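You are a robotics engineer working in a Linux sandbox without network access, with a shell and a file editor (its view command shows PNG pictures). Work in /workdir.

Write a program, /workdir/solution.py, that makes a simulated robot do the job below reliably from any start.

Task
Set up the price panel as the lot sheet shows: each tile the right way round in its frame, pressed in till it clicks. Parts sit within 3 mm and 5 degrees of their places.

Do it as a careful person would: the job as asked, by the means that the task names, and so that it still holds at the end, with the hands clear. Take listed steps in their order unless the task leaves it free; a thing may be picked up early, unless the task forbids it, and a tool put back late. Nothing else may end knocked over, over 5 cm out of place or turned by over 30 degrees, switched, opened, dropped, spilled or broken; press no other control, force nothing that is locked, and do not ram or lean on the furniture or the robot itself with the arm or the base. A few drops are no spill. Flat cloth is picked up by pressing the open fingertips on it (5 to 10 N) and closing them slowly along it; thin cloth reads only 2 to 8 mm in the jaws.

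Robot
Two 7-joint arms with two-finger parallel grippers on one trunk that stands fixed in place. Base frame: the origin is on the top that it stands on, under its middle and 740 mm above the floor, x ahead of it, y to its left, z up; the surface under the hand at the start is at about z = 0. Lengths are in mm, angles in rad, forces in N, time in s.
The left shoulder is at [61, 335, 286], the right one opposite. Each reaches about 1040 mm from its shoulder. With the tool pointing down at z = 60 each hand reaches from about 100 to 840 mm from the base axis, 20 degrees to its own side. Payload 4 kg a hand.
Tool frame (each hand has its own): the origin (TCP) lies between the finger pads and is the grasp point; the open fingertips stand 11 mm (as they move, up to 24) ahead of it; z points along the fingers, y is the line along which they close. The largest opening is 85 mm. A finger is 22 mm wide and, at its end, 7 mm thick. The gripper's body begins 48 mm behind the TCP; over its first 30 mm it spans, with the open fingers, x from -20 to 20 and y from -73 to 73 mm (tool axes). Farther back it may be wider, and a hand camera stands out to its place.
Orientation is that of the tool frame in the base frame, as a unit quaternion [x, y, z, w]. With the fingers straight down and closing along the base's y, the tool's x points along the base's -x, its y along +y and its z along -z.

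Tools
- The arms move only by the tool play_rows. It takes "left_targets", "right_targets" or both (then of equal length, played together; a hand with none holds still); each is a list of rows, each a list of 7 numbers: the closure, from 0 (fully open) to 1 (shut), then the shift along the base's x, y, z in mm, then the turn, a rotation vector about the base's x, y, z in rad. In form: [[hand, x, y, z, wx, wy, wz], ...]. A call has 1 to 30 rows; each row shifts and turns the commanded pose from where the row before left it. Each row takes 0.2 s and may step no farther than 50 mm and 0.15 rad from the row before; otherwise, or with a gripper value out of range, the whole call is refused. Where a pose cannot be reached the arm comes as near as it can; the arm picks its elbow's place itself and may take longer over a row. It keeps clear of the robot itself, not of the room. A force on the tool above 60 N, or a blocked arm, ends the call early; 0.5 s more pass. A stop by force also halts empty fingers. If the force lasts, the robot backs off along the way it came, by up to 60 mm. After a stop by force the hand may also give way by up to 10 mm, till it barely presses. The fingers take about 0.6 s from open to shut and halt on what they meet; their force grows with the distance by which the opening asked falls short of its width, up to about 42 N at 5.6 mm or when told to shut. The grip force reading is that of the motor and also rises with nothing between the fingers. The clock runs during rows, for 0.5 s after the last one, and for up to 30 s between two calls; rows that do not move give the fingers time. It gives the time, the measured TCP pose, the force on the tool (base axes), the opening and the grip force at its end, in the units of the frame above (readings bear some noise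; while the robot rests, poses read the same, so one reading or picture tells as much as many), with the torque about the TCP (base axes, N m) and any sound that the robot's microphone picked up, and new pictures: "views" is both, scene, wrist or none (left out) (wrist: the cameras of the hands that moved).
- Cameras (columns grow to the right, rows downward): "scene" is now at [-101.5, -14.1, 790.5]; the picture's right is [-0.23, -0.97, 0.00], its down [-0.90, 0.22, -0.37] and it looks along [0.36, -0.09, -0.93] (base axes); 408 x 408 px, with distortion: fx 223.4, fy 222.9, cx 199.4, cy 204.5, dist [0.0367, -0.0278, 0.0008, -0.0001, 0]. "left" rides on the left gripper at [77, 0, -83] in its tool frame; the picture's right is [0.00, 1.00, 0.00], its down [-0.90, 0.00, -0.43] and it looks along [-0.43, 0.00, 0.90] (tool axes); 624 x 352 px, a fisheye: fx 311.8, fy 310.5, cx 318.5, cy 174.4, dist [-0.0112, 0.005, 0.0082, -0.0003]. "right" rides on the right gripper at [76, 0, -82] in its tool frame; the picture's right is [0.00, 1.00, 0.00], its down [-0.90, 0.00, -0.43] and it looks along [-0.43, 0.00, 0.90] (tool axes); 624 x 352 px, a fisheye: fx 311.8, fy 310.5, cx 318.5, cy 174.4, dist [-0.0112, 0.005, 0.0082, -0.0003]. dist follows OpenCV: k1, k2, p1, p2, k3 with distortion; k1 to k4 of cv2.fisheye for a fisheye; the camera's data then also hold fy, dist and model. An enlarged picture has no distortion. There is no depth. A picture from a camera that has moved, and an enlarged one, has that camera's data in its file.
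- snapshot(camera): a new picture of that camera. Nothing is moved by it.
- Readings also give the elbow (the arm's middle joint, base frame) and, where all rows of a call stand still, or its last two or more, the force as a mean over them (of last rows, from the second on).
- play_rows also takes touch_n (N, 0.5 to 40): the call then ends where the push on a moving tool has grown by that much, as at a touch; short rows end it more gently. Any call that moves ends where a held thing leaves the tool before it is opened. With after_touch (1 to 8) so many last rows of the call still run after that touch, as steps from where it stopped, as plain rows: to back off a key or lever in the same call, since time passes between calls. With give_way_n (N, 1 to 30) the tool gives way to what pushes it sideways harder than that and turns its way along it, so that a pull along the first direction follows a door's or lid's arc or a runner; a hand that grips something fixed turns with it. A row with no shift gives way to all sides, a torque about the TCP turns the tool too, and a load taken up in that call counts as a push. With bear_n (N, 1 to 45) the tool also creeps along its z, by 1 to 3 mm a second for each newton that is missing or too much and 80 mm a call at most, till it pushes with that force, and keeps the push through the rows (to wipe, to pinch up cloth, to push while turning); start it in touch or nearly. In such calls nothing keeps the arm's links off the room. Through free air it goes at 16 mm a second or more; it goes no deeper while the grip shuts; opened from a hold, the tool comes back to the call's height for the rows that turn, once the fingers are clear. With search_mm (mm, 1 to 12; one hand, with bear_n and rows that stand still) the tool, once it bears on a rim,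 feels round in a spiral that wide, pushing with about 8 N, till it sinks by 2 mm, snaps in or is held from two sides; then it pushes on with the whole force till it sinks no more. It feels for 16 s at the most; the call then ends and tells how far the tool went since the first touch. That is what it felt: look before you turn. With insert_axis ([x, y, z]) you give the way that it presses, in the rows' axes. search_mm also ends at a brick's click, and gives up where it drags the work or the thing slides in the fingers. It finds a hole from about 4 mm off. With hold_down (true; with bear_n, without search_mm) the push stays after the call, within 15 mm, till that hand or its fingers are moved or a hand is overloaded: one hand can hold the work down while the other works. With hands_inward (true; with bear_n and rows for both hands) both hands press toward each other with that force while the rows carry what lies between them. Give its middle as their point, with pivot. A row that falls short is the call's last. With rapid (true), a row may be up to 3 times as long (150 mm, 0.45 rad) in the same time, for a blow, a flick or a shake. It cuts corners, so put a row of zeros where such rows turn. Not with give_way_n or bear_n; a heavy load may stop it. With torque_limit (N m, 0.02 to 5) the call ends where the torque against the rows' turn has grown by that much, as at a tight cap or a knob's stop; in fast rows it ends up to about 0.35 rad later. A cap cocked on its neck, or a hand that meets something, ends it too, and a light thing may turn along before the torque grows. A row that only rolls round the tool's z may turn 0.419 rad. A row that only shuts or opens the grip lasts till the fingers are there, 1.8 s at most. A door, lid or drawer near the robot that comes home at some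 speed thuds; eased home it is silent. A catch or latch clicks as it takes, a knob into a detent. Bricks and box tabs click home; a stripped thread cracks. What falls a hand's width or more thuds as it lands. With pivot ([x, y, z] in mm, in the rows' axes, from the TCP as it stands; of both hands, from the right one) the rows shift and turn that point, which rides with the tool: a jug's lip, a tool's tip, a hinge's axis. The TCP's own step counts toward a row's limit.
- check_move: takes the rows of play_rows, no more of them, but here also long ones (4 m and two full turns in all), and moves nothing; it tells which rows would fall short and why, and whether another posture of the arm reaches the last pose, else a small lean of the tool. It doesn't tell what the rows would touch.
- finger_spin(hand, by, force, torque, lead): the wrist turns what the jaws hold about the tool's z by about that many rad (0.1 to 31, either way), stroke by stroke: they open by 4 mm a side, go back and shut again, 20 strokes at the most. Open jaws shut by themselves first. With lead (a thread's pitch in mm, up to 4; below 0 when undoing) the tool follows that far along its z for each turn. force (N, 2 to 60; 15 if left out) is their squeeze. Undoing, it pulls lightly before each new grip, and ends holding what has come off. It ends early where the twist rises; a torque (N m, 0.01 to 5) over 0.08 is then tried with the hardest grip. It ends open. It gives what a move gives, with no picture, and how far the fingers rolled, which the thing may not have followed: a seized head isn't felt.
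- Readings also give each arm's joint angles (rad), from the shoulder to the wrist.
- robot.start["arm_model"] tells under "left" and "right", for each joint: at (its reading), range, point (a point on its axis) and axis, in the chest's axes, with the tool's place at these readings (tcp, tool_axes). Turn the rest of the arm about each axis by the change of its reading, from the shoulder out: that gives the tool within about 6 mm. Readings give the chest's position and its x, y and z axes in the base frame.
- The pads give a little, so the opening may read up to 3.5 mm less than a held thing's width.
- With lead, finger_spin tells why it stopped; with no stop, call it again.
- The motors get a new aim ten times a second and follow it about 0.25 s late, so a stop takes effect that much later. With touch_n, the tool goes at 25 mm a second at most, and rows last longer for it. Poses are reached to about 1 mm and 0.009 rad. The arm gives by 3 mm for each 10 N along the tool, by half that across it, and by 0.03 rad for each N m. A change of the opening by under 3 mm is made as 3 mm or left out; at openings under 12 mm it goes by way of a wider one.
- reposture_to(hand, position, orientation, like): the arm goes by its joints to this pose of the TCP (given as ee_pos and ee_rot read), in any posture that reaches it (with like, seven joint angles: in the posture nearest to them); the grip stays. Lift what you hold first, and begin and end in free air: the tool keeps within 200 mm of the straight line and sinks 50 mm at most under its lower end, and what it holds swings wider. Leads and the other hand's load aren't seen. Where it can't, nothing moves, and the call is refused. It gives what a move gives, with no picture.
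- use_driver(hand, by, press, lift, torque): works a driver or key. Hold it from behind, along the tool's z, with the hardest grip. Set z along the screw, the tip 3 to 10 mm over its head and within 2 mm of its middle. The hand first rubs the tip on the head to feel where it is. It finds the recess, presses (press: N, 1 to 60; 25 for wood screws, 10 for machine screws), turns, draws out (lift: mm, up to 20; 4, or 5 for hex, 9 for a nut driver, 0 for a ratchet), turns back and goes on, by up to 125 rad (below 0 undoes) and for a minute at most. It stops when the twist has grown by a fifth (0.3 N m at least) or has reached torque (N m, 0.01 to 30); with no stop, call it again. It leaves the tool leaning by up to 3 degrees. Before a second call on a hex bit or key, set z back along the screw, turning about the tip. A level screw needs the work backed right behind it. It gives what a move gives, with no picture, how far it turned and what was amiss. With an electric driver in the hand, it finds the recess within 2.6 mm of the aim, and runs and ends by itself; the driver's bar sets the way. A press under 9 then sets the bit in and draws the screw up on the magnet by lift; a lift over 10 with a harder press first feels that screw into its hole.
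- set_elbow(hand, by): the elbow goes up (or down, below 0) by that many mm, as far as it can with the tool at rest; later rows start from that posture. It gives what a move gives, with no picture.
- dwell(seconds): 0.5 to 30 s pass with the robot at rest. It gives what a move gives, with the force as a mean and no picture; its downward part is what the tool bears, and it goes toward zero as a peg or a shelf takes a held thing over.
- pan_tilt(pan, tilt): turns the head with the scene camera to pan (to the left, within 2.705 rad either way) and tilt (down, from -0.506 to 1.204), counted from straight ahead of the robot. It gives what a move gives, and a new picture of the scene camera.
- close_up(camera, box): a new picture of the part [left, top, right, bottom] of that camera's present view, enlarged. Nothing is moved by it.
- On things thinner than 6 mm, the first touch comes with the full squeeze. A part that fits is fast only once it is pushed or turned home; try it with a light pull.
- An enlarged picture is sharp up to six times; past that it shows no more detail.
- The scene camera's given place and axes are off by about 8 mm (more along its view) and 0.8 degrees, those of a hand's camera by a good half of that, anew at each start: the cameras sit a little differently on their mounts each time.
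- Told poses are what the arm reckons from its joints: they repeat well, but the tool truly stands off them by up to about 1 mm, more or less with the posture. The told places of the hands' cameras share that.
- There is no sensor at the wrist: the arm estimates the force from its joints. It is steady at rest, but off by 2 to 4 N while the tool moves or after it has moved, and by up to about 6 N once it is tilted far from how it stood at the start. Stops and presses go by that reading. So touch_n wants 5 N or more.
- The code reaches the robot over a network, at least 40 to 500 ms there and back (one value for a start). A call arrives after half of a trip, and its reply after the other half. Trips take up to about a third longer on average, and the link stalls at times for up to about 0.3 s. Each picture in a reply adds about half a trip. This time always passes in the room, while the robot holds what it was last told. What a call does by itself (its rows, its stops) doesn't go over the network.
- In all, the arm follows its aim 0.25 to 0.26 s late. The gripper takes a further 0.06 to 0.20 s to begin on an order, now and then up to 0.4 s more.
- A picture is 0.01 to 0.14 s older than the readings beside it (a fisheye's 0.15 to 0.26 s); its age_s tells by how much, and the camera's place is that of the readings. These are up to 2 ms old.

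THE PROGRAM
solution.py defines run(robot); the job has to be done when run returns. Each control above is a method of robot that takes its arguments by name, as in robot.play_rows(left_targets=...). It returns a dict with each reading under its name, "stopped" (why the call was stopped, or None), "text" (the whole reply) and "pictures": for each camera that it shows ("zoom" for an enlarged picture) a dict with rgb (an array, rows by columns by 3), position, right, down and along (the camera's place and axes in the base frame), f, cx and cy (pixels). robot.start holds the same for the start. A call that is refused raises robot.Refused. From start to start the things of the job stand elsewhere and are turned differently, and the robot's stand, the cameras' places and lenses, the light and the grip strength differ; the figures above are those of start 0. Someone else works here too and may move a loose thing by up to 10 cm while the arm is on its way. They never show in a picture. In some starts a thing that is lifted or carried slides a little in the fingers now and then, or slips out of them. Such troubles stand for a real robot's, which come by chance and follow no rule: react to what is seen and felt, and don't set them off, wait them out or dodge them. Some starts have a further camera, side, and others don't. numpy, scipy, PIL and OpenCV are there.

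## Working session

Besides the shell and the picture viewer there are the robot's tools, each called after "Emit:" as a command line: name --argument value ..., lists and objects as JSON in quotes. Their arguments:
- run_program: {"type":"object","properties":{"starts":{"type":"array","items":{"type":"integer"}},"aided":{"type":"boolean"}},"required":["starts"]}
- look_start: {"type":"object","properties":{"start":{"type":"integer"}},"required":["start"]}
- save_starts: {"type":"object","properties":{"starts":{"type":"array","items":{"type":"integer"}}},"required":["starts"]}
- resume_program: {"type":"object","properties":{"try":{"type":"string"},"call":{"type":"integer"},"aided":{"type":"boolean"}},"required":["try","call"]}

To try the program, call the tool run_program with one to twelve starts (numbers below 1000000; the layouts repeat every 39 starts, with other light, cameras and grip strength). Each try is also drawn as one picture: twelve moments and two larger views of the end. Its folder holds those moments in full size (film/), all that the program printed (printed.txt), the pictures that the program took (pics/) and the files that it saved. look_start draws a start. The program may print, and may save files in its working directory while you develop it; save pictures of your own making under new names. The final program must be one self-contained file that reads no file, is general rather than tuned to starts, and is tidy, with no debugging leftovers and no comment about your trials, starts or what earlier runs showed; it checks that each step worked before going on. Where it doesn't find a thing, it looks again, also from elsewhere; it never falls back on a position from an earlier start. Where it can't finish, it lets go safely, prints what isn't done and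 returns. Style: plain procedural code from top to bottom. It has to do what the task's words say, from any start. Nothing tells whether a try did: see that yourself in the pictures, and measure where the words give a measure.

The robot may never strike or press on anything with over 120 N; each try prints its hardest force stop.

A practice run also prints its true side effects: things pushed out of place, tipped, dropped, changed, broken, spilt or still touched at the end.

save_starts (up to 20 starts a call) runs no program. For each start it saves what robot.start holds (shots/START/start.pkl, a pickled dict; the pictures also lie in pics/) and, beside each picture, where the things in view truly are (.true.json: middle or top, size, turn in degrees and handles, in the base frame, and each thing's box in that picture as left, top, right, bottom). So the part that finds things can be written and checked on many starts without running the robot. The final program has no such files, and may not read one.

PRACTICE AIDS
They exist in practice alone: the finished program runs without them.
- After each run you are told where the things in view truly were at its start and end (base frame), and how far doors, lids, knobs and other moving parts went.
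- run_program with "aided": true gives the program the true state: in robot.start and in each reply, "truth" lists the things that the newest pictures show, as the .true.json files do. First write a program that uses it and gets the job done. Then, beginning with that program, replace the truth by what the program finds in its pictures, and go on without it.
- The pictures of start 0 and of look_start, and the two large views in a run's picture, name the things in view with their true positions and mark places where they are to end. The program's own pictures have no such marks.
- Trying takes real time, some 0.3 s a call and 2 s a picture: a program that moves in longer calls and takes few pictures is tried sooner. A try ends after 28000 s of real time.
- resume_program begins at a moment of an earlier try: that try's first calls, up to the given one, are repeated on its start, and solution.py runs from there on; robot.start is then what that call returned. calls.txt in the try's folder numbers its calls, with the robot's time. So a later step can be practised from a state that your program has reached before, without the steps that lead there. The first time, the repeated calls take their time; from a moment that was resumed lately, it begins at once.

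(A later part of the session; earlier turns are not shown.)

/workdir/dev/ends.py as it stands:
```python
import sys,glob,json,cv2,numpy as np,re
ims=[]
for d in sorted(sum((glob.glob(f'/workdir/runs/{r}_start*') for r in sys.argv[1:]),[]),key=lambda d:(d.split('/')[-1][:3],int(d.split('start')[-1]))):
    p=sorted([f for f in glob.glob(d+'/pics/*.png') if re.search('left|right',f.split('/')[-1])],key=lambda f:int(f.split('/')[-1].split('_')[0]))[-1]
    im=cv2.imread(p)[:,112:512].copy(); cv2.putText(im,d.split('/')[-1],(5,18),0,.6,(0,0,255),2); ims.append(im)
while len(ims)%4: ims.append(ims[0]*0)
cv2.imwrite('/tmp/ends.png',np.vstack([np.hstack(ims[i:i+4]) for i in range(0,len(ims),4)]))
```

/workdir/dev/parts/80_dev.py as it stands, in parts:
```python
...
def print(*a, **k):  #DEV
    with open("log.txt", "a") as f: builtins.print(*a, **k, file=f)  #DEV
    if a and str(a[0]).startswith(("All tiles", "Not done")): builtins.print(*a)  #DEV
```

Emit:
run_program --starts '[40,41,42,43,44,45,46,47,48,49,50,51]'

```text
start 40: the program ran to its end; ended at 571 s after 365 calls; force stops 0; side effects: none; picture: runs/018_start40/film.png
truly, at the start (base frame, mm): price panel middle [423.0, 37.0, 6.0], turned 179.0 degrees; hake tile middle [677.0, 63.0, 6.0], turned -177.0 degrees; grade tile middle [93.0, -118.0, 6.0], turned 136.0 degrees; northern zone tile middle [981.0, -41.0, 6.0], turned -1.0 degrees; wild caught tile middle [716.0, -61.0, 6.0], turned -2.0 degrees; line caught tile middle [830.0, 4.0, 6.0], turned 174.0 degrees; fresh tile middle [650.0, 1.0, 6.0], turned 169.0 degrees; number one tile middle [156.0, 45.0, 6.0], turned -93.0 degrees; number two tile middle [74.0, 116.0, 6.0], turned 35.0 degrees; number nine tile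 middle [235.0, 5.0, 6.0], turned 145.0 degrees; number five tile middle [230.0, 89.0, 6.0], turned 60.0 degrees; unit tile middle [211.0, -76.0, 6.0], turned 32.0 degrees; lot sheet middle [538.0, -321.0, 133.0], turned 166.0 degrees; sea bass tile middle [690.0, 125.0, 6.0], turned -180.0 degrees; number seven tile middle [160.0, 120.0, 6.0], turned -178.0 degrees
truly, at the end (base frame, mm): price panel middle [423.0, 37.0, 6.0], turned 179.0 degrees; hake tile middle [450.0, -32.0, 14.0], turned 178.0 degrees; grade tile middle [333.0, -29.0, 14.0], turned 179.0 degrees; northern zone tile middle [481.0, 15.0, 14.0], turned 179.0 degrees; wild caught tile middle [364.0, 18.0, 14.0], turned 179.0 degrees; line caught tile middle [482.0, 57.0, 14.0], turned 178.0 degrees; fresh tile middle [365.0, 60.0, 14.0], turned 179.0 degrees; number one tile middle [521.0, 111.0, 14.0], turned 179.0 degrees; number two tile middle [483.0, 112.0, 14.0], turned 178.0 degrees; number nine tile middle [431.0, 113.0, 14.0], turned 179.0 degrees; number five tile middle [393.0, 114.0, 14.0], turned 178.0 degrees; unit tile middle [341.0, 115.0, 14.0], turned 178.0 degrees; sea bass tile middle [690.0, 125.0, 6.0], turned -180.0 degrees; number seven tile middle [160.0, 120.0, 6.0], turned -178.0 degrees; lot sheet middle [538.0, -321.0, 133.0], turned 166.0 degrees; number three tile middle [80.0, 35.0, 6.0], turned 179.0 degrees
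The sheet shows: MERLUZA, EXTRA, FAO 27, SALVAJE, ANZUELO, FRESCO, 1, 2, 9, 5, EUR/kg
All tiles are pressed into their frames.

start 41: the program ran to its end; ended at 724 s after 432 calls; force stops 0; side effects: none; picture: runs/018_start41/film.png
truly, at the start (base frame, mm): price panel middle [437.0, 42.0, 6.0], turned -165.0 degrees; hake tile middle [697.0, 12.0, 6.0], turned 170.0 degrees; grade tile middle [144.0, -118.0, 6.0], turned -5.0 degrees; northern zone tile middle [954.0, -10.0, 6.0], turned -17.0 degrees; wild caught tile middle [774.0, -202.0, 6.0], turned -27.0 degrees; line caught tile middle [841.0, -49.0, 6.0], turned 70.0 degrees; fresh tile middle [665.0, -106.0, 6.0], turned 58.0 degrees; number one tile middle [157.0, 10.0, 6.0], turned -118.0 degrees; number two tile middle [202.0, 242.0, 6.0], turned 42.0 degrees; number nine tile middle [229.0, -10.0, 6.0], turned 173.0 degrees; number five tile middle [237.0, 99.0, 6.0], turned 165.0 degrees; unit tile middle [225.0, -87.0, 6.0], turned 171.0 degrees; lot sheet middle [428.0, -331.0, 133.0], turned 179.0 degrees; number seven tile middle [160.0, 120.0, 6.0], turned -178.0 degrees; sea bass tile middle [690.0, 125.0, 6.0], turned -180.0 degrees
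truly, at the end (base frame, mm): price panel middle [437.0, 41.0, 6.0], turned -165.0 degrees; hake tile middle [482.0, -17.0, 14.0], turned -165.0 degrees; grade tile middle [369.0, -47.0, 14.0], turned -165.0 degrees; northern zone tile middle [499.0, 36.0, 14.0], turned -165.0 degrees; wild caught tile middle [386.0, 6.0, 14.0], turned -165.0 degrees; line caught tile middle [488.0, 76.0, 14.0], turned -165.0 degrees; fresh tile middle [375.0, 46.0, 14.0], turned -165.0 degrees; number one tile middle [510.0, 139.0, 14.0], turned -165.0 degrees; number two tile middle [474.0, 129.0, 14.0], turned -166.0 degrees; number nine tile middle [423.0, 116.0, 14.0], turned -165.0 degrees; number five tile middle [387.0, 106.0, 14.0], turned -165.0 degrees; unit tile middle [336.0, 93.0, 14.0], turned -165.0 degrees; number seven tile middle [160.0, 120.0, 6.0], turned -178.0 degrees; sea bass tile middle [690.0, 125.0, 6.0], turned -180.0 degrees; number three tile middle [80.0, 35.0, 6.0], turned 179.0 degrees; lot sheet middle [429.0, -331.0, 133.0], turned 179.0 degrees
The sheet shows: MERLUZA, EXTRA, FAO 27, SALVAJE, ANZUELO, FRESCO, 1, 2, 9, 5, EUR/kg
FRESCO has slipped out of the fingers
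FRESCO has slipped out of the fingers
EUR/kg has slipped out of the fingers
SALVAJE has slipped out of the fingers
All tiles are pressed into their frames.

start 42: the program ran to its end; ended at 588 s after 344 calls; force stops 0; side effects: none; picture: runs/018_start42/film.png
truly, at the start (base frame, mm): price panel middle [286.0, -99.0, 6.0], turned -94.0 degrees; hake tile middle [309.0, 152.0, 6.0], turned -89.0 degrees; grade tile middle [449.0, -387.0, 6.0], turned 45.0 degrees; northern zone tile middle [288.0, 304.0, 6.0], turned -66.0 degrees; wild caught tile middle [449.0, 218.0, 6.0], turned 78.0 degrees; line caught tile middle [466.0, 380.0, 6.0], turned 34.0 degrees; fresh tile middle [393.0, 139.0, 6.0], turned -88.0 degrees; number one tile middle [383.0, -389.0, 6.0], turned 171.0 degrees; number two tile middle [346.0, -611.0, 6.0], turned -69.0 degrees; number nine tile middle [284.0, -283.0, 6.0], turned -117.0 degrees; number five tile middle [145.0, -278.0, 6.0], turned -139.0 degrees; unit tile middle [407.0, -296.0, 6.0], turned 17.0 degrees; lot sheet middle [665.0, -10.0, 133.0], turned -79.0 degrees; sea bass tile middle [225.0, 140.0, 6.0], turned -90.0 degrees; central zone tile middle [225.0, 310.0, 6.0], turned -93.0 degrees; number seven tile middle [230.0, -390.0, 6.0], turned -88.0 degrees
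truly, at the end (base frame, mm): price panel middle [287.0, -98.0, 6.0], turned -94.0 degrees; hake tile middle [357.0, -74.0, 14.0], turned -94.0 degrees; grade tile middle [349.0, -190.0, 14.0], turned -94.0 degrees; northern zone tile middle [312.0, -41.0, 14.0], turned -94.0 degrees; wild caught tile middle [304.0, -158.0, 14.0], turned -94.0 degrees; line caught tile middle [270.0, -38.0, 14.0], turned -94.0 degrees; fresh tile middle [262.0, -155.0, 14.0], turned -94.0 degrees; number one tile middle [218.0, 3.0, 14.0], turned -94.0 degrees; number two tile middle [215.0, -35.0, 14.0], turned -94.0 degrees; number nine tile middle [212.0, -87.0, 14.0], turned -94.0 degrees; number five tile middle [209.0, -125.0, 14.0], turned -94.0 degrees; unit tile middle [206.0, -177.0, 14.0], turned -93.0 degrees; sea bass tile middle [225.0, 140.0, 6.0], turned -90.0 degrees; number seven tile middle [230.0, -390.0, 6.0], turned -88.0 degrees; lot sheet middle [665.0, -10.0, 133.0], turned -79.0 degrees; central zone tile middle [225.0, 310.0, 6.0], turned -93.0 degrees
The sheet shows: MERLUZA, EXTRA, FAO 27, SALVAJE, ANZUELO, FRESCO, 1, 2, 9, 5, EUR/kg
All tiles are pressed into their frames.

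start 43: the program ran to its end; ended at 518 s after 337 calls; force stops 0; side effects: none; picture: runs/018_start43/film.png
truly, at the start (base frame, mm): price panel middle [439.0, 25.0, 6.0], turned 98.0 degrees; hake tile middle [706.0, 53.0, 6.0], turned -178.0 degrees; grade tile middle [226.0, 28.0, 6.0], turned 170.0 degrees; northern zone tile middle [893.0, 61.0, 6.0], turned 179.0 degrees; wild caught tile middle [709.0, -78.0, 6.0], turned 162.0 degrees; line caught tile middle [841.0, -58.0, 6.0], turned -58.0 degrees; fresh tile middle [695.0, -13.0, 6.0], turned -177.0 degrees; number one tile middle [178.0, -48.0, 6.0], turned -3.0 degrees; number two tile middle [145.0, 224.0, 6.0], turned -170.0 degrees; number nine tile middle [230.0, 107.0, 6.0], turned -107.0 degrees; number five tile middle [275.0, 221.0, 6.0], turned 127.0 degrees; unit tile middle [242.0, -107.0, 6.0], turned -92.0 degrees; lot sheet middle [543.0, -328.0, 133.0], turned 171.0 degrees; number seven tile middle [160.0, 120.0, 6.0], turned -178.0 degrees; sea bass tile middle [690.0, 125.0, 6.0], turned -180.0 degrees
truly, at the end (base frame, mm): price panel middle [439.0, 25.0, 6.0], turned 98.0 degrees; hake tile middle [375.0, -13.0, 14.0], turned 98.0 degrees; grade tile middle [359.0, 103.0, 14.0], turned 98.0 degrees; northern zone tile middle [426.0, -36.0, 14.0], turned 98.0 degrees; wild caught tile middle [410.0, 80.0, 14.0], turned 98.0 degrees; line caught tile middle [467.0, -30.0, 14.0], turned 98.0 degrees; fresh tile middle [452.0, 86.0, 14.0], turned 98.0 degrees; number one tile middle [527.0, -60.0, 14.0], turned 98.0 degrees; number two tile middle [522.0, -22.0, 14.0], turned 99.0 degrees; number nine tile middle [515.0, 30.0, 14.0],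 turned 98.0 degrees; number five tile middle [510.0, 67.0, 14.0], turned 97.0 degrees; unit tile middle [503.0, 119.0, 14.0], turned 98.0 degrees; sea bass tile middle [690.0, 125.0, 6.0], turned -180.0 degrees; number seven tile middle [160.0, 120.0, 6.0], turned -178.0 degrees; number three tile middle [80.0, 35.0, 6.0], turned 179.0 degrees; central zone tile middle [860.0, 125.0, 6.0], turned 177.0 degrees
The sheet shows: MERLUZA, EXTRA, FAO 27, SALVAJE, ANZUELO, FRESCO, 1, 2, 9, 5, EUR/kg
All tiles are pressed into their frames.

start 44: the program ran to its end; ended at 569 s after 341 calls; force stops 0; side effects: none; picture: runs/018_start44/film.png
truly, at the start (base frame, mm): price panel middle [454.0, 75.0, 6.0], turned -174.0 degrees; hake tile middle [688.0, 30.0, 6.0], turned -159.0 degrees; grade tile middle [159.0, -32.0, 6.0], turned -3.0 degrees; northern zone tile middle [864.0, 60.0, 6.0], turned -178.0 degrees; wild caught tile middle [522.0, -137.0, 6.0], turned -179.0 degrees; line caught tile middle [840.0, -25.0, 6.0], turned -37.0 degrees; fresh tile middle [698.0, -99.0, 6.0], turned -161.0 degrees; number one tile middle [245.0, -51.0, 6.0], turned -8.0 degrees; number nine tile middle [273.0, 14.0, 6.0], turned 88.0 degrees; number five tile middle [351.0, 276.0, 6.0], turned -176.0 degrees; unit tile middle [285.0, -134.0, 6.0], turned 107.0 degrees; lot sheet middle [435.0, -340.0, 133.0], turned -177.0 degrees; sea bass tile middle [690.0, 125.0, 6.0], turned -180.0 degrees
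truly, at the end (base frame, mm): price panel middle [455.0, 75.0, 6.0], turned -174.0 degrees; hake tile middle [490.0, 11.0, 14.0], turned -174.0 degrees; grade tile middle [374.0, -1.0, 14.0], turned -174.0 degrees; northern zone tile middle [515.0, 60.0, 14.0], turned -174.0 degrees; wild caught tile middle [399.0, 48.0, 14.0], turned -174.0 degrees; line caught tile middle [511.0, 102.0, 14.0], turned -174.0 degrees; fresh tile middle [394.0, 90.0, 14.0], turned -174.0 degrees; number one tile middle [542.0, 161.0, 14.0], turned -174.0 degrees; number two tile middle [504.0, 157.0, 14.0], turned -174.0 degrees; number nine tile middle [453.0, 151.0, 14.0], turned -174.0 degrees; number five tile middle [415.0, 148.0, 14.0], turned -174.0 degrees; unit tile middle [363.0, 142.0, 14.0], turned -174.0 degrees; sea bass tile middle [690.0, 125.0, 6.0], turned -180.0 degrees; number seven tile middle [160.0, 120.0, 6.0], turned -178.0 degrees
The sheet shows: MERLUZA, EXTRA, FAO 27, SALVAJE, ANZUELO, FRESCO, 1, 2, 9, 5, EUR/kg
All tiles are pressed into their frames.

start 45: the program ran to its end; ended at 606 s after 372 calls; force stops 0; side effects: none; picture: runs/018_start45/film.png
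truly, at the start (base frame, mm): price panel middle [275.0, -147.0, 6.0], turned -84.0 degrees; hake tile middle [256.0, 135.0, 6.0], turned -95.0 degrees; grade tile middle [392.0, -493.0, 6.0], turned -123.0 degrees; northern zone tile middle [270.0, 329.0, 6.0], turned 134.0 degrees; wild caught tile middle [521.0, 104.0, 6.0], turned 49.0 degrees; line caught tile middle [370.0, 88.0, 6.0], turned -85.0 degrees; fresh tile middle [311.0, 61.0, 6.0], turned -92.0 degrees; number one tile middle [314.0, -413.0, 6.0], turned -108.0 degrees; number two tile middle [190.0, -583.0, 6.0], turned 18.0 degrees; number nine tile middle [227.0, -376.0, 6.0], turned -27.0 degrees; number five tile middle [44.0, -246.0, 6.0], turned -104.0 degrees; unit tile middle [324.0, -338.0, 6.0], turned -152.0 degrees; lot sheet middle [597.0, -226.0, 133.0], turned -85.0 degrees; number three tile middle [265.0, -520.0, 6.0], turned -91.0 degrees; sea bass tile middle [175.0, 90.0, 6.0], turned -90.0 degrees; number seven tile middle [180.0, -440.0, 6.0], turned -88.0 degrees
truly, at the end (base frame, mm): price panel middle [275.0, -145.0, 6.0], turned -84.0 degrees; hake tile middle [339.0, -110.0, 14.0], turned -84.0 degrees; grade tile middle [351.0, -226.0, 14.0], turned -84.0 degrees; northern zone tile middle [290.0, -85.0, 14.0], turned -85.0 degrees; wild caught tile middle [301.0, -202.0, 14.0], turned -84.0 degrees; line caught tile middle [248.0, -89.0, 14.0], turned -84.0 degrees; fresh tile middle [260.0, -206.0, 14.0], turned -84.0 degrees; number one tile middle [189.0, -58.0, 14.0], turned -84.0 degrees; number two tile middle [193.0, -95.0, 14.0], turned -84.0 degrees; number nine tile middle [198.0, -147.0, 14.0], turned -84.0 degrees; number five tile middle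 [202.0, -185.0, 14.0], turned -84.0 degrees; unit tile middle [207.0, -237.0, 14.0], turned -84.0 degrees; number seven tile middle [180.0, -440.0, 6.0], turned -88.0 degrees; sea bass tile middle [175.0, 90.0, 6.0], turned -90.0 degrees; lot sheet middle [597.0, -226.0, 133.0], turned -85.0 degrees; number three tile middle [265.0, -520.0, 6.0], turned -91.0 degrees
The sheet shows: MERLUZA, EXTRA, FAO 27, SALVAJE, ANZUELO, FRESCO, 1, 2, 9, 5, EUR/kg
All tiles are pressed into their frames.

start 46: the program ran to its end; ended at 702 s after 404 calls; force stops 0; side effects: none; picture: runs/018_start46/film.png
truly, at the start (base frame, mm): price panel middle [255.0, -151.0, 6.0], turned 173.0 degrees; hake tile middle [301.0, 97.0, 6.0], turned -81.0 degrees; grade tile middle [425.0, -470.0, 6.0], turned -35.0 degrees; northern zone tile middle [305.0, 274.0, 6.0], turned -96.0 degrees; wild caught tile middle [447.0, 114.0, 6.0], turned -45.0 degrees; line caught tile middle [401.0, 320.0, 6.0], turned -112.0 degrees; fresh tile middle [372.0, 100.0, 6.0], turned -92.0 degrees; number one tile middle [340.0, -448.0, 6.0], turned 35.0 degrees; number two tile middle [226.0, -529.0, 6.0], turned -16.0 degrees; number nine tile middle [416.0, -350.0, 6.0], turned -65.0 degrees; number five tile middle [176.0, -327.0, 6.0], turned -155.0 degrees; unit tile middle [510.0, -335.0, 6.0], turned 16.0 degrees; lot sheet middle [661.0, -158.0, 133.0], turned -90.0 degrees; sea bass tile middle [225.0, 90.0, 6.0], turned -90.0 degrees; number three tile middle [315.0, -520.0, 6.0], turned -91.0 degrees; number seven tile middle [230.0, -440.0, 6.0], turned -88.0 degrees
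truly, at the end (base frame, mm): price panel middle [256.0, -151.0, 6.0], turned 174.0 degrees; hake tile middle [277.0, -222.0, 14.0], turned 174.0 degrees; grade tile middle [161.0, -209.0, 14.0], turned 174.0 degrees; northern zone tile middle [311.0, -178.0, 14.0], turned 173.0 degrees; wild caught tile middle [195.0, -165.0, 14.0], turned 173.0 degrees; line caught tile middle [316.0, -137.0, 14.0], turned 174.0 degrees; fresh tile middle [200.0, -123.0, 14.0], turned 174.0 degrees; number one tile middle [360.0, -86.0, 14.0], turned 173.0 degrees; number two tile middle [322.0, -82.0, 14.0], turned 173.0 degrees; number nine tile middle [270.0, -76.0, 14.0], turned 174.0 degrees; number five tile middle [232.0, -72.0, 14.0], turned 174.0 degrees; unit tile middle [181.0, -66.0, 14.0], turned 174.0 degrees; sea bass tile middle [225.0, 90.0, 6.0], turned -90.0 degrees; number seven tile middle [230.0, -440.0, 6.0], turned -88.0 degrees; number three tile middle [315.0, -520.0, 6.0], turned -91.0 degrees
The sheet shows: MERLUZA, EXTRA, FAO 27, SALVAJE, ANZUELO, FRESCO, 1, 2, 9, 5, EUR/kg
All tiles are pressed into their frames.

start 47: the program ran to its end; ended at 625 s after 361 calls; force stops 0; side effects: none; picture: runs/018_start47/film.png
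truly, at the start (base frame, mm): price panel middle [275.0, -110.0, 6.0], turned -90.0 degrees; hake tile middle [252.0, 129.0, 6.0], turned -98.0 degrees; grade tile middle [392.0, -286.0, 6.0], turned -66.0 degrees; northern zone tile middle [232.0, 295.0, 6.0], turned -85.0 degrees; wild caught tile middle [402.0, 129.0, 6.0], turned 150.0 degrees; line caught tile middle [340.0, 311.0, 6.0], turned 132.0 degrees; fresh tile middle [315.0, 158.0, 6.0], turned -84.0 degrees; number one tile middle [341.0, -365.0, 6.0], turned 39.0 degrees; number two tile middle [34.0, -438.0, 6.0], turned -117.0 degrees; number nine tile middle [275.0, -321.0, 6.0], turned 17.0 degrees; number five tile middle [90.0, -232.0, 6.0], turned 34.0 degrees; unit tile middle [465.0, -274.0, 6.0], turned 106.0 degrees; lot sheet middle [617.0, -21.0, 133.0], turned -92.0 degrees; sea bass tile middle [175.0, 140.0, 6.0], turned -90.0 degrees; number three tile middle [265.0, -470.0, 6.0], turned -91.0 degrees; number seven tile middle [180.0, -390.0, 6.0], turned -88.0 degrees
truly, at the end (base frame, mm): price panel middle [276.0, -110.0, 6.0], turned -90.0 degrees; hake tile middle [343.0, -81.0, 14.0], turned -90.0 degrees; grade tile middle [344.0, -198.0, 14.0], turned -90.0 degrees; northern zone tile middle [296.0, -52.0, 14.0], turned -89.0 degrees; wild caught tile middle [297.0, -169.0, 14.0], turned -89.0 degrees; line caught tile middle [254.0, -52.0, 14.0], turned -90.0 degrees; fresh tile middle [255.0, -169.0, 14.0], turned -90.0 degrees; number one tile middle [199.0, -14.0, 14.0], turned -90.0 degrees; number two tile middle [199.0, -52.0, 14.0], turned -89.0 degrees; number nine tile middle [200.0, -104.0, 14.0], turned -90.0 degrees; number five tile middle [200.0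, -142.0, 14.0], turned -90.0 degrees; unit tile middle [200.0, -194.0, 14.0], turned -90.0 degrees; sea bass tile middle [175.0, 140.0, 6.0], turned -90.0 degrees; lot sheet middle [617.0, -21.0, 133.0], turned -92.0 degrees; number seven tile middle [180.0, -390.0, 6.0], turned -88.0 degrees
The sheet shows: MERLUZA, EXTRA, FAO 27, SALVAJE, ANZUELO, FRESCO, 1, 2, 9, 5, EUR/kg
All tiles are pressed into their frames.

start 48: the program ran to its end; ended at 614 s after 373 calls; force stops 0; side effects: none; picture: runs/018_start48/film.png
truly, at the start (base frame, mm): price panel middle [226.0, -52.0, 6.0], turned -11.0 degrees; hake tile middle [252.0, 222.0, 6.0], turned -90.0 degrees; grade tile middle [391.0, -335.0, 6.0], turned 32.0 degrees; northern zone tile middle [223.0, 434.0, 6.0], turned -97.0 degrees; wild caught tile middle [401.0, 176.0, 6.0], turned -68.0 degrees; line caught tile middle [445.0, 428.0, 6.0], turned 23.0 degrees; fresh tile middle [312.0, 219.0, 6.0], turned -108.0 degrees; number one tile middle [136.0, -243.0, 6.0], turned -60.0 degrees; number two tile middle [299.0, -356.0, 6.0], turned -60.0 degrees; number nine tile middle [298.0, -289.0, 6.0], turned 113.0 degrees; number five tile middle [-18.0, -218.0, 6.0], turned -41.0 degrees; unit tile middle [376.0, -254.0, 6.0], turned -117.0 degrees; lot sheet middle [577.0, -96.0, 133.0], turned -86.0 degrees; central zone tile middle [175.0, 360.0, 6.0], turned -93.0 degrees; sea bass tile middle [175.0, 190.0, 6.0], turned -90.0 degrees; number seven tile middle [180.0, -340.0, 6.0], turned -88.0 degrees
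truly, at the end (base frame, mm): price panel middle [226.0, -51.0, 6.0], turned -11.0 degrees; hake tile middle [210.0, 21.0, 14.0], turned -11.0 degrees; grade tile middle [325.0, -1.0, 14.0], turned -11.0 degrees; northern zone tile middle [172.0, -19.0, 14.0], turned -11.0 degrees; wild caught tile middle [287.0, -41.0, 14.0], turned -11.0 degrees; line caught tile middle [165.0, -61.0, 14.0], turned -11.0 degrees; fresh tile middle [279.0, -83.0, 14.0], turned -11.0 degrees; number one tile middle [117.0, -108.0, 14.0], turned -11.0 degrees; number two tile middle [155.0, -115.0, 14.0], turned -10.0 degrees; number nine tile middle [206.0, -124.0, 14.0], turned -11.0 degrees; number five tile middle [243.0, -132.0, 14.0], turned -11.0 degrees; unit tile middle [294.0, -141.0, 14.0], turned -11.0 degrees; sea bass tile middle [175.0, 190.0, 6.0], turned -90.0 degrees; lot sheet middle [577.0, -96.0, 133.0], turned -86.0 degrees; number seven tile middle [180.0, -340.0, 6.0], turned -88.0 degrees; central zone tile middle [175.0, 360.0, 6.0], turned -93.0 degrees
The sheet shows: MERLUZA, EXTRA, FAO 27, SALVAJE, ANZUELO, FRESCO, 1, 2, 9, 5, EUR/kg
All tiles are pressed into their frames.

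start 49: the program ran to its end; ended at 718 s after 433 calls; force stops 0; side effects: none; picture: runs/018_start49/film.png
truly, at the start (base frame, mm): price panel middle [400.0, 68.0, 6.0], turned -89.0 degrees; hake tile middle [723.0, 50.0, 6.0], turned 177.0 degrees; grade tile middle [178.0, -244.0, 6.0], turned 116.0 degrees; northern zone tile middle [982.0, 8.0, 6.0], turned -71.0 degrees; wild caught tile middle [632.0, -104.0, 6.0], turned -138.0 degrees; line caught tile middle [833.0, -146.0, 6.0], turned 47.0 degrees; fresh tile middle [605.0, -10.0, 6.0], turned 168.0 degrees; number one tile middle [173.0, -6.0, 6.0], turned 72.0 degrees; number two tile middle [183.0, 217.0, 6.0], turned 93.0 degrees; number nine tile middle [243.0, 25.0, 6.0], turned -177.0 degrees; number five tile middle [227.0, 152.0, 6.0], turned -174.0 degrees; unit tile middle [287.0, -114.0, 6.0], turned -23.0 degrees; lot sheet middle [518.0, -294.0, 133.0], turned 178.0 degrees; number seven tile middle [160.0, 120.0, 6.0], turned -178.0 degrees; sea bass tile middle [690.0, 125.0, 6.0], turned -180.0 degrees
truly, at the end (base frame, mm): price panel middle [399.0, 68.0, 6.0], turned -89.0 degrees; hake tile middle [467.0, 98.0, 14.0], turned -89.0 degrees; grade tile middle [470.0, -19.0, 14.0], turned -89.0 degrees; northern zone tile middle [419.0, 127.0, 14.0], turned -89.0 degrees; wild caught tile middle [422.0, 10.0, 14.0], turned -88.0 degrees; line caught tile middle [377.0, 126.0, 14.0], turned -89.0 degrees; fresh tile middle [380.0, 9.0, 14.0], turned -88.0 degrees; number one tile middle [321.0, 162.0, 14.0], turned -89.0 degrees; number two tile middle [322.0, 124.0, 14.0], turned -89.0 degrees; number nine tile middle [323.0, 72.0,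 14.0], turned -89.0 degrees; number five tile middle [324.0, 34.0, 14.0], turned -89.0 degrees; unit tile middle [326.0, -18.0, 14.0], turned -88.0 degrees; number seven tile middle [160.0, 120.0, 6.0], turned -178.0 degrees; sea bass tile middle [690.0, 125.0, 6.0], turned -180.0 degrees; number three tile middle [80.0, 35.0, 6.0], turned 179.0 degrees; lot sheet middle [518.0, -294.0, 133.0], turned 178.0 degrees
The sheet shows: MERLUZA, EXTRA, FAO 27, SALVAJE, ANZUELO, FRESCO, 1, 2, 9, 5, EUR/kg
EXTRA has slipped out of the fingers
All tiles are pressed into their frames.

start 50: the program ran to its end; ended at 512 s after 329 calls; force stops 0; side effects: none; picture: runs/018_start50/film.png
truly, at the start (base frame, mm): price panel middle [318.0, -62.0, 6.0], turned 2.0 degrees; hake tile middle [110.0, 85.0, 6.0], turned 93.0 degrees; grade tile middle [385.0, -325.0, 6.0], turned -148.0 degrees; northern zone tile middle [293.0, 273.0, 6.0], turned -90.0 degrees; wild caught tile middle [443.0, 159.0, 6.0], turned 72.0 degrees; line caught tile middle [241.0, 273.0, 6.0], turned 76.0 degrees; fresh tile middle [291.0, 156.0, 6.0], turned -179.0 degrees; number one tile middle [321.0, -274.0, 6.0], turned 4.0 degrees; number two tile middle [348.0, -528.0, 6.0], turned 127.0 degrees; number nine tile middle [250.0, -250.0, 6.0], turned -102.0 degrees; number five tile middle [137.0, -140.0, 6.0], turned -6.0 degrees; unit tile middle [438.0, -243.0, 6.0], turned 41.0 degrees; lot sheet middle [642.0, -60.0, 133.0], turned -92.0 degrees; sea bass tile middle [175.0, 190.0, 6.0], turned -90.0 degrees; central zone tile middle [175.0, 360.0, 6.0], turned -93.0 degrees; number seven tile middle [180.0, -340.0, 6.0], turned -88.0 degrees
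truly, at the end (base frame, mm): price panel middle [319.0, -61.0, 6.0], turned 2.0 degrees; hake tile middle [288.0, 6.0, 14.0], turned 2.0 degrees; grade tile middle [405.0, 10.0, 14.0], turned 2.0 degrees; northern zone tile middle [260.0, -42.0, 14.0], turned 2.0 degrees; wild caught tile middle [377.0, -38.0, 14.0], turned 2.0 degrees; line caught tile middle [261.0, -84.0, 14.0], turned 2.0 degrees; fresh tile middle [378.0, -80.0, 14.0], turned 2.0 degrees; number one tile middle [225.0, -140.0, 14.0], turned 2.0 degrees; number two tile middle [263.0, -139.0, 14.0], turned 2.0 degrees; number nine tile middle [315.0, -137.0, 14.0], turned 2.0 degrees; number five tile middle [353.0, -136.0, 14.0], turned 2.0 degrees; unit tile middle [405.0, -134.0, 14.0], turned 2.0 degrees; lot sheet middle [642.0, -60.0, 133.0], turned -92.0 degrees; number seven tile middle [180.0, -340.0, 6.0], turned -88.0 degrees; sea bass tile middle [175.0, 190.0, 6.0], turned -90.0 degrees; number three tile middle [265.0, -420.0, 6.0], turned -91.0 degrees
The sheet shows: MERLUZA, EXTRA, FAO 27, SALVAJE, ANZUELO, FRESCO, 1, 2, 9, 5, EUR/kg
All tiles are pressed into their frames.

start 51: the program ran to its end; ended at 631 s after 346 calls; force stops 0; side effects: none; picture: runs/018_start51/film.png
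truly, at the start (base frame, mm): price panel middle [365.0, -127.0, 6.0], turned -1.0 degrees; hake tile middle [302.0, 137.0, 6.0], turned -82.0 degrees; grade tile middle [441.0, -433.0, 6.0], turned -47.0 degrees; northern zone tile middle [153.0, 170.0, 6.0], turned -77.0 degrees; wild caught tile middle [547.0, 176.0, 6.0], turned -95.0 degrees; line caught tile middle [318.0, 312.0, 6.0], turned 118.0 degrees; fresh tile middle [407.0, 88.0, 6.0], turned -174.0 degrees; number one tile middle [295.0, -404.0, 6.0], turned 94.0 degrees; number two tile middle [98.0, -543.0, 6.0], turned -21.0 degrees; number nine tile middle [322.0, -339.0, 6.0], turned -72.0 degrees; number five tile middle [246.0, -318.0, 6.0], turned -113.0 degrees; unit tile middle [456.0, -322.0, 6.0], turned -141.0 degrees; number three tile middle [315.0, -470.0, 6.0], turned -91.0 degrees; number seven tile middle [230.0, -390.0, 6.0], turned -88.0 degrees; lot sheet middle [683.0, -160.0, 133.0], turned -101.0 degrees
truly, at the end (base frame, mm): price panel middle [367.0, -126.0, 6.0], turned -1.0 degrees; hake tile middle [339.0, -57.0, 14.0], turned -1.0 degrees; grade tile middle [456.0, -60.0, 14.0], turned -2.0 degrees; northern zone tile middle [309.0, -103.0, 14.0], turned -1.0 degrees; wild caught tile middle [426.0, -106.0, 14.0], turned -1.0 degrees; line caught tile middle [308.0, -145.0, 14.0], turned -1.0 degrees; fresh tile middle [425.0, -148.0, 14.0], turned -1.0 degrees; number one tile middle [269.0, -200.0, 14.0], turned -1.0 degrees; number two tile middle [307.0, -200.0, 14.0], turned -1.0 degrees; number nine tile middle [359.0, -202.0, 14.0], turned -1.0 degrees; number five tile middle [397.0, -202.0, 14.0], turned -1.0 degrees; unit tile middle [449.0, -204.0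, 14.0], turned -2.0 degrees; number seven tile middle [230.0, -390.0, 6.0], turned -88.0 degrees; lot sheet middle [683.0, -160.0, 133.0], turned -101.0 degrees; number three tile middle [315.0, -470.0, 6.0], turned -91.0 degrees; sea bass tile middle [225.0, 140.0, 6.0], turned -90.0 degrees
The sheet shows: MERLUZA, EXTRA, FAO 27, SALVAJE, ANZUELO, FRESCO, 1, 2, 9, 5, EUR/kg
All tiles are pressed into their frames.
```

```bash
cd /workdir && ls runs/018_start40 && grep -c "heard" runs/018_start*/calls.txt; grep -h -m3 "heard" runs/018_start41/calls.txt | cut -c1-250; head -5 runs/018_start41/calls.txt | cut -c1-250; python dev/ends.py 018
```

```text
calls.txt
film
film.png
pics
printed.txt
solution.py
runs/018_start40/calls.txt:0
runs/018_start41/calls.txt:0
runs/018_start42/calls.txt:0
runs/018_start43/calls.txt:0
runs/018_start44/calls.txt:0
runs/018_start45/calls.txt:0
runs/018_start46/calls.txt:0
runs/018_start47/calls.txt:0
runs/018_start48/calls.txt:0
runs/018_start49/calls.txt:0
runs/018_start50/calls.txt:0
runs/018_start51/calls.txt:0
1 1.1 s play_rows
2 2.7 s play_rows
3 3.9 s dwell
4 4.0 s snapshot
5 5.7 s dwell
```

View /tmp/ends.png

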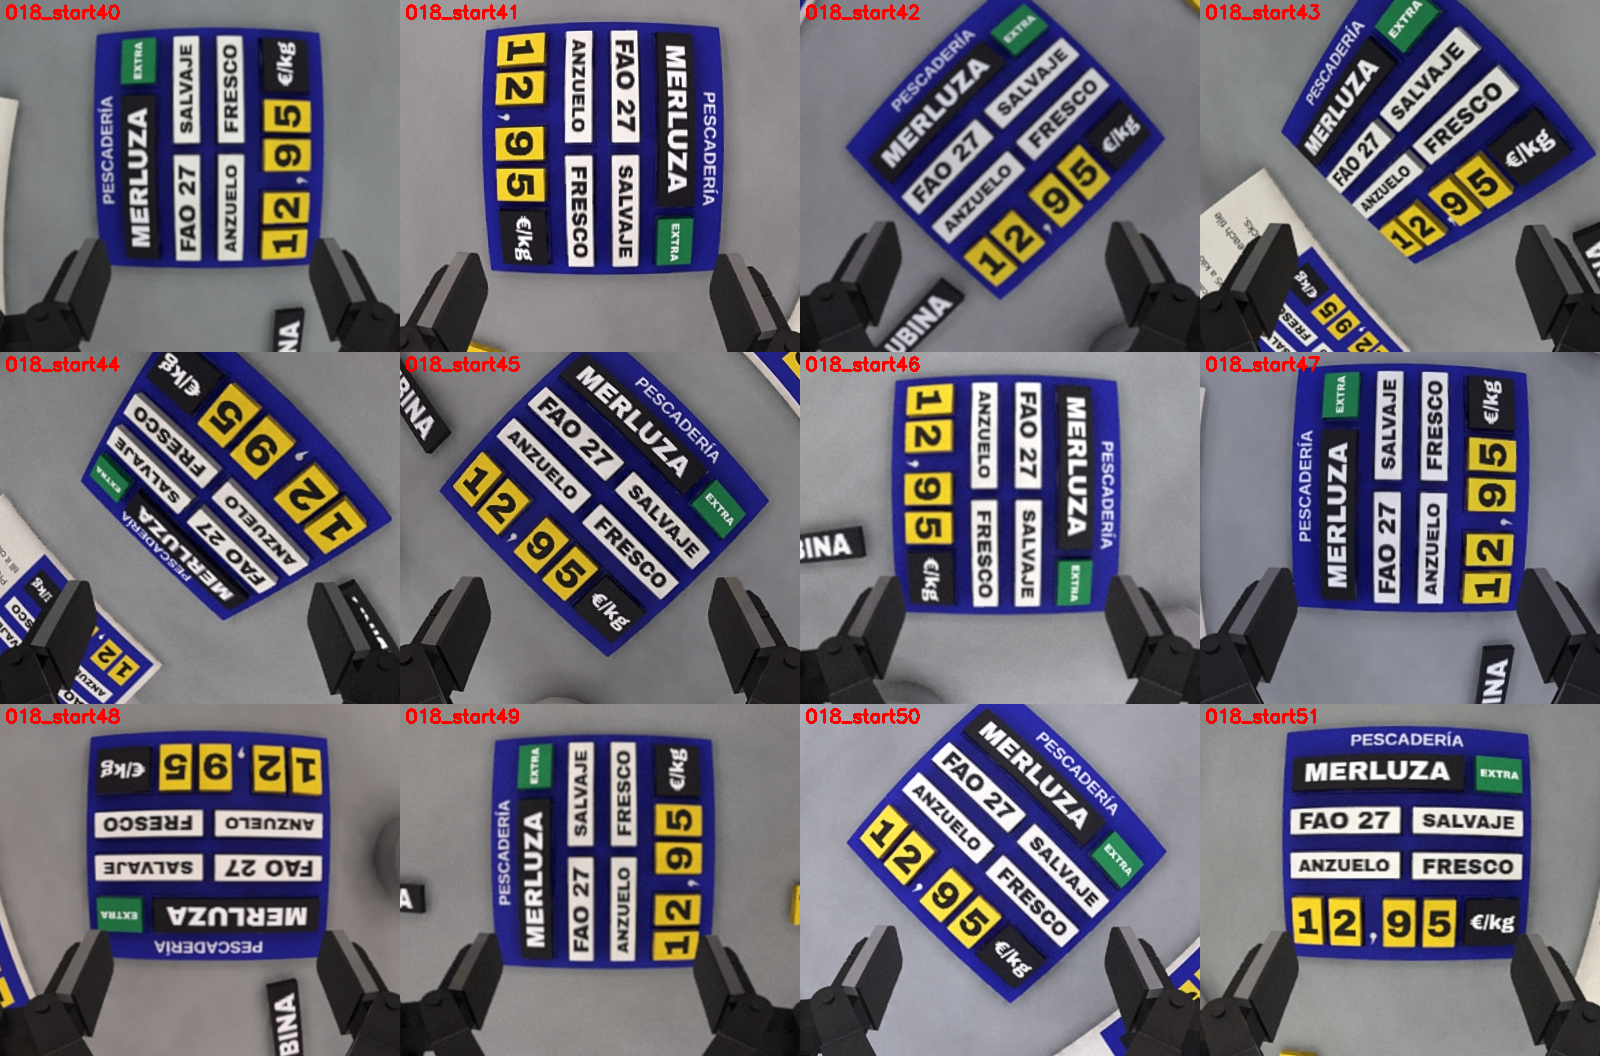

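```bash
cd /workdir && cat > dev/measure.py <<'E'
"""Each line of the input: start; panel x y yaw; then x y z yaw for the eleven tiles in the frames' order."""
import sys, numpy as np
F=np.array([(-29,68),(88,68),(-58.5,21),(58.5,21),(-58.5,-21),(58.5,-21),(-96,-76),(-58,-76),(-6,-76),(32,-76),(84,-76)])
for line in open(sys.argv[1]):
    v=np.array(line.replace(';',' ').split(),float)
    s,p,t=int(v[0]),v[1:4],v[4:].reshape(11,4)
    a=np.radians(p[2]); R=np.array([[np.cos(a),-np.sin(a)],[np.sin(a),np.cos(a)]])
    d=np.linalg.norm(t[:,:2]-(F@R.T+p[:2]),axis=1); y=np.abs((t[:,3]-p[2]+180)%360-180)
    print(s,'worst %.1f mm, %.0f deg, z'%(d.max(),y.max()),set(t[:,2].astype(int).tolist()))
E
cat > /tmp/018.txt <<'E'
40; 423 37 179; 450 -32 14 178; 333 -29 14 179; 481 15 14 179; 364 18 14 179; 482 57 14 178; 365 60 14 179; 521 111 14 179; 483 112 14 178; 431 113 14 179; 393 114 14 178; 341 115 14 178
41; 437 41 -165; 482 -17 14 -165; 369 -47 14 -165; 499 36 14 -165; 386 6 14 -165; 488 76 14 -165; 375 46 14 -165; 510 139 14 -165; 474 129 14 -166; 423 116 14 -165; 387 106 14 -165; 336 93 14 -165
42; 287 -98 -94; 357 -74 14 -94; 349 -190 14 -94; 312 -41 14 -94; 304 -158 14 -94; 270 -38 14 -94; 262 -155 14 -94; 218 3 14 -94; 215 -35 14 -94; 212 -87 14 -94; 209 -125 14 -94; 206 -177 14 -93
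43; 439 25 98; 375 -13 14 98; 359 103 14 98; 426 -36 14 98; 410 80 14 98; 467 -30 14 98; 452 86 14 98; 527 -60 14 98; 522 -22 14 99; 515 30 14 98; 510 67 14 97; 503 119 14 98
44; 455 75 -174; 490 11 14 -174; 374 -1 14 -174; 515 60 14 -174; 399 48 14 -174; 511 102 14 -174; 394 90 14 -174; 542 161 14 -174; 504 157 14 -174; 453 151 14 -174; 415 148 14 -174; 363 142 14 -174
45; 275 -145 -84; 339 -110 14 -84; 351 -226 14 -84; 290 -85 14 -85; 301 -202 14 -84; 248 -89 14 -84; 260 -206 14 -84; 189 -58 14 -84; 193 -95 14 -84; 198 -147 14 -84; 202 -185 14 -84; 207 -237 14 -84
46; 256 -151 174; 277 -222 14 174; 161 -209 14 174; 311 -178 14 173; 195 -165 14 173; 316 -137 14 174; 200 -123 14 174; 360 -86 14 173; 322 -82 14 173; 270 -76 14 174; 232 -72 14 174; 181 -66 14 174
47; 276 -110 -90; 343 -81 14 -90; 344 -198 14 -90; 296 -52 14 -89; 297 -169 14 -89; 254 -52 14 -90; 255 -169 14 -90; 199 -14 14 -90; 199 -52 14 -89; 200 -104 14 -90; 200 -142 14 -90; 200 -194 14 -90
48; 226 -51 -11; 210 21 14 -11; 325 -1 14 -11; 172 -19 14 -11; 287 -41 14 -11; 165 -61 14 -11; 279 -83 14 -11; 117 -108 14 -11; 155 -115 14 -10; 206 -124 14 -11; 243 -132 14 -11; 294 -141 14 -11
49; 399 68 -89; 467 98 14 -89; 470 -19 14 -89; 419 127 14 -89; 422 10 14 -88; 377 126 14 -89; 380 9 14 -88; 321 162 14 -89; 322 124 14 -89; 323 72 14 -89; 324 34 14 -89; 326 -18 14 -88
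50; 319 -61 2; 288 6 14 2; 405 10 14 2; 260 -42 14 2; 377 -38 14 2; 261 -84 14 2; 378 -80 14 2; 225 -140 14 2; 263 -139 14 2; 315 -137 14 2; 353 -136 14 2; 405 -134 14 2
51; 367 -126 -1; 339 -57 14 -1; 456 -60 14 -2; 309 -103 14 -1; 426 -106 14 -1; 308 -145 14 -1; 425 -148 14 -1; 269 -200 14 -1; 307 -200 14 -1; 359 -202 14 -1; 397 -202 14 -1; 449 -204 14 -2
E
python dev/measure.py /tmp/018.txt
```

```text
40 worst 1.0 mm, 1 deg, z {14}
41 worst 0.8 mm, 1 deg, z {14}
42 worst 0.8 mm, 1 deg, z {14}
43 worst 0.9 mm, 1 deg, z {14}
44 worst 1.1 mm, 0 deg, z {14}
45 worst 1.4 mm, 1 deg, z {14}
46 worst 1.0 mm, 1 deg, z {14}
47 worst 1.1 mm, 1 deg, z {14}
48 worst 0.8 mm, 1 deg, z {14}
49 worst 1.7 mm, 1 deg, z {14}
50 worst 0.8 mm, 0 deg, z {14}
51 worst 1.2 mm, 1 deg, z {14}
```

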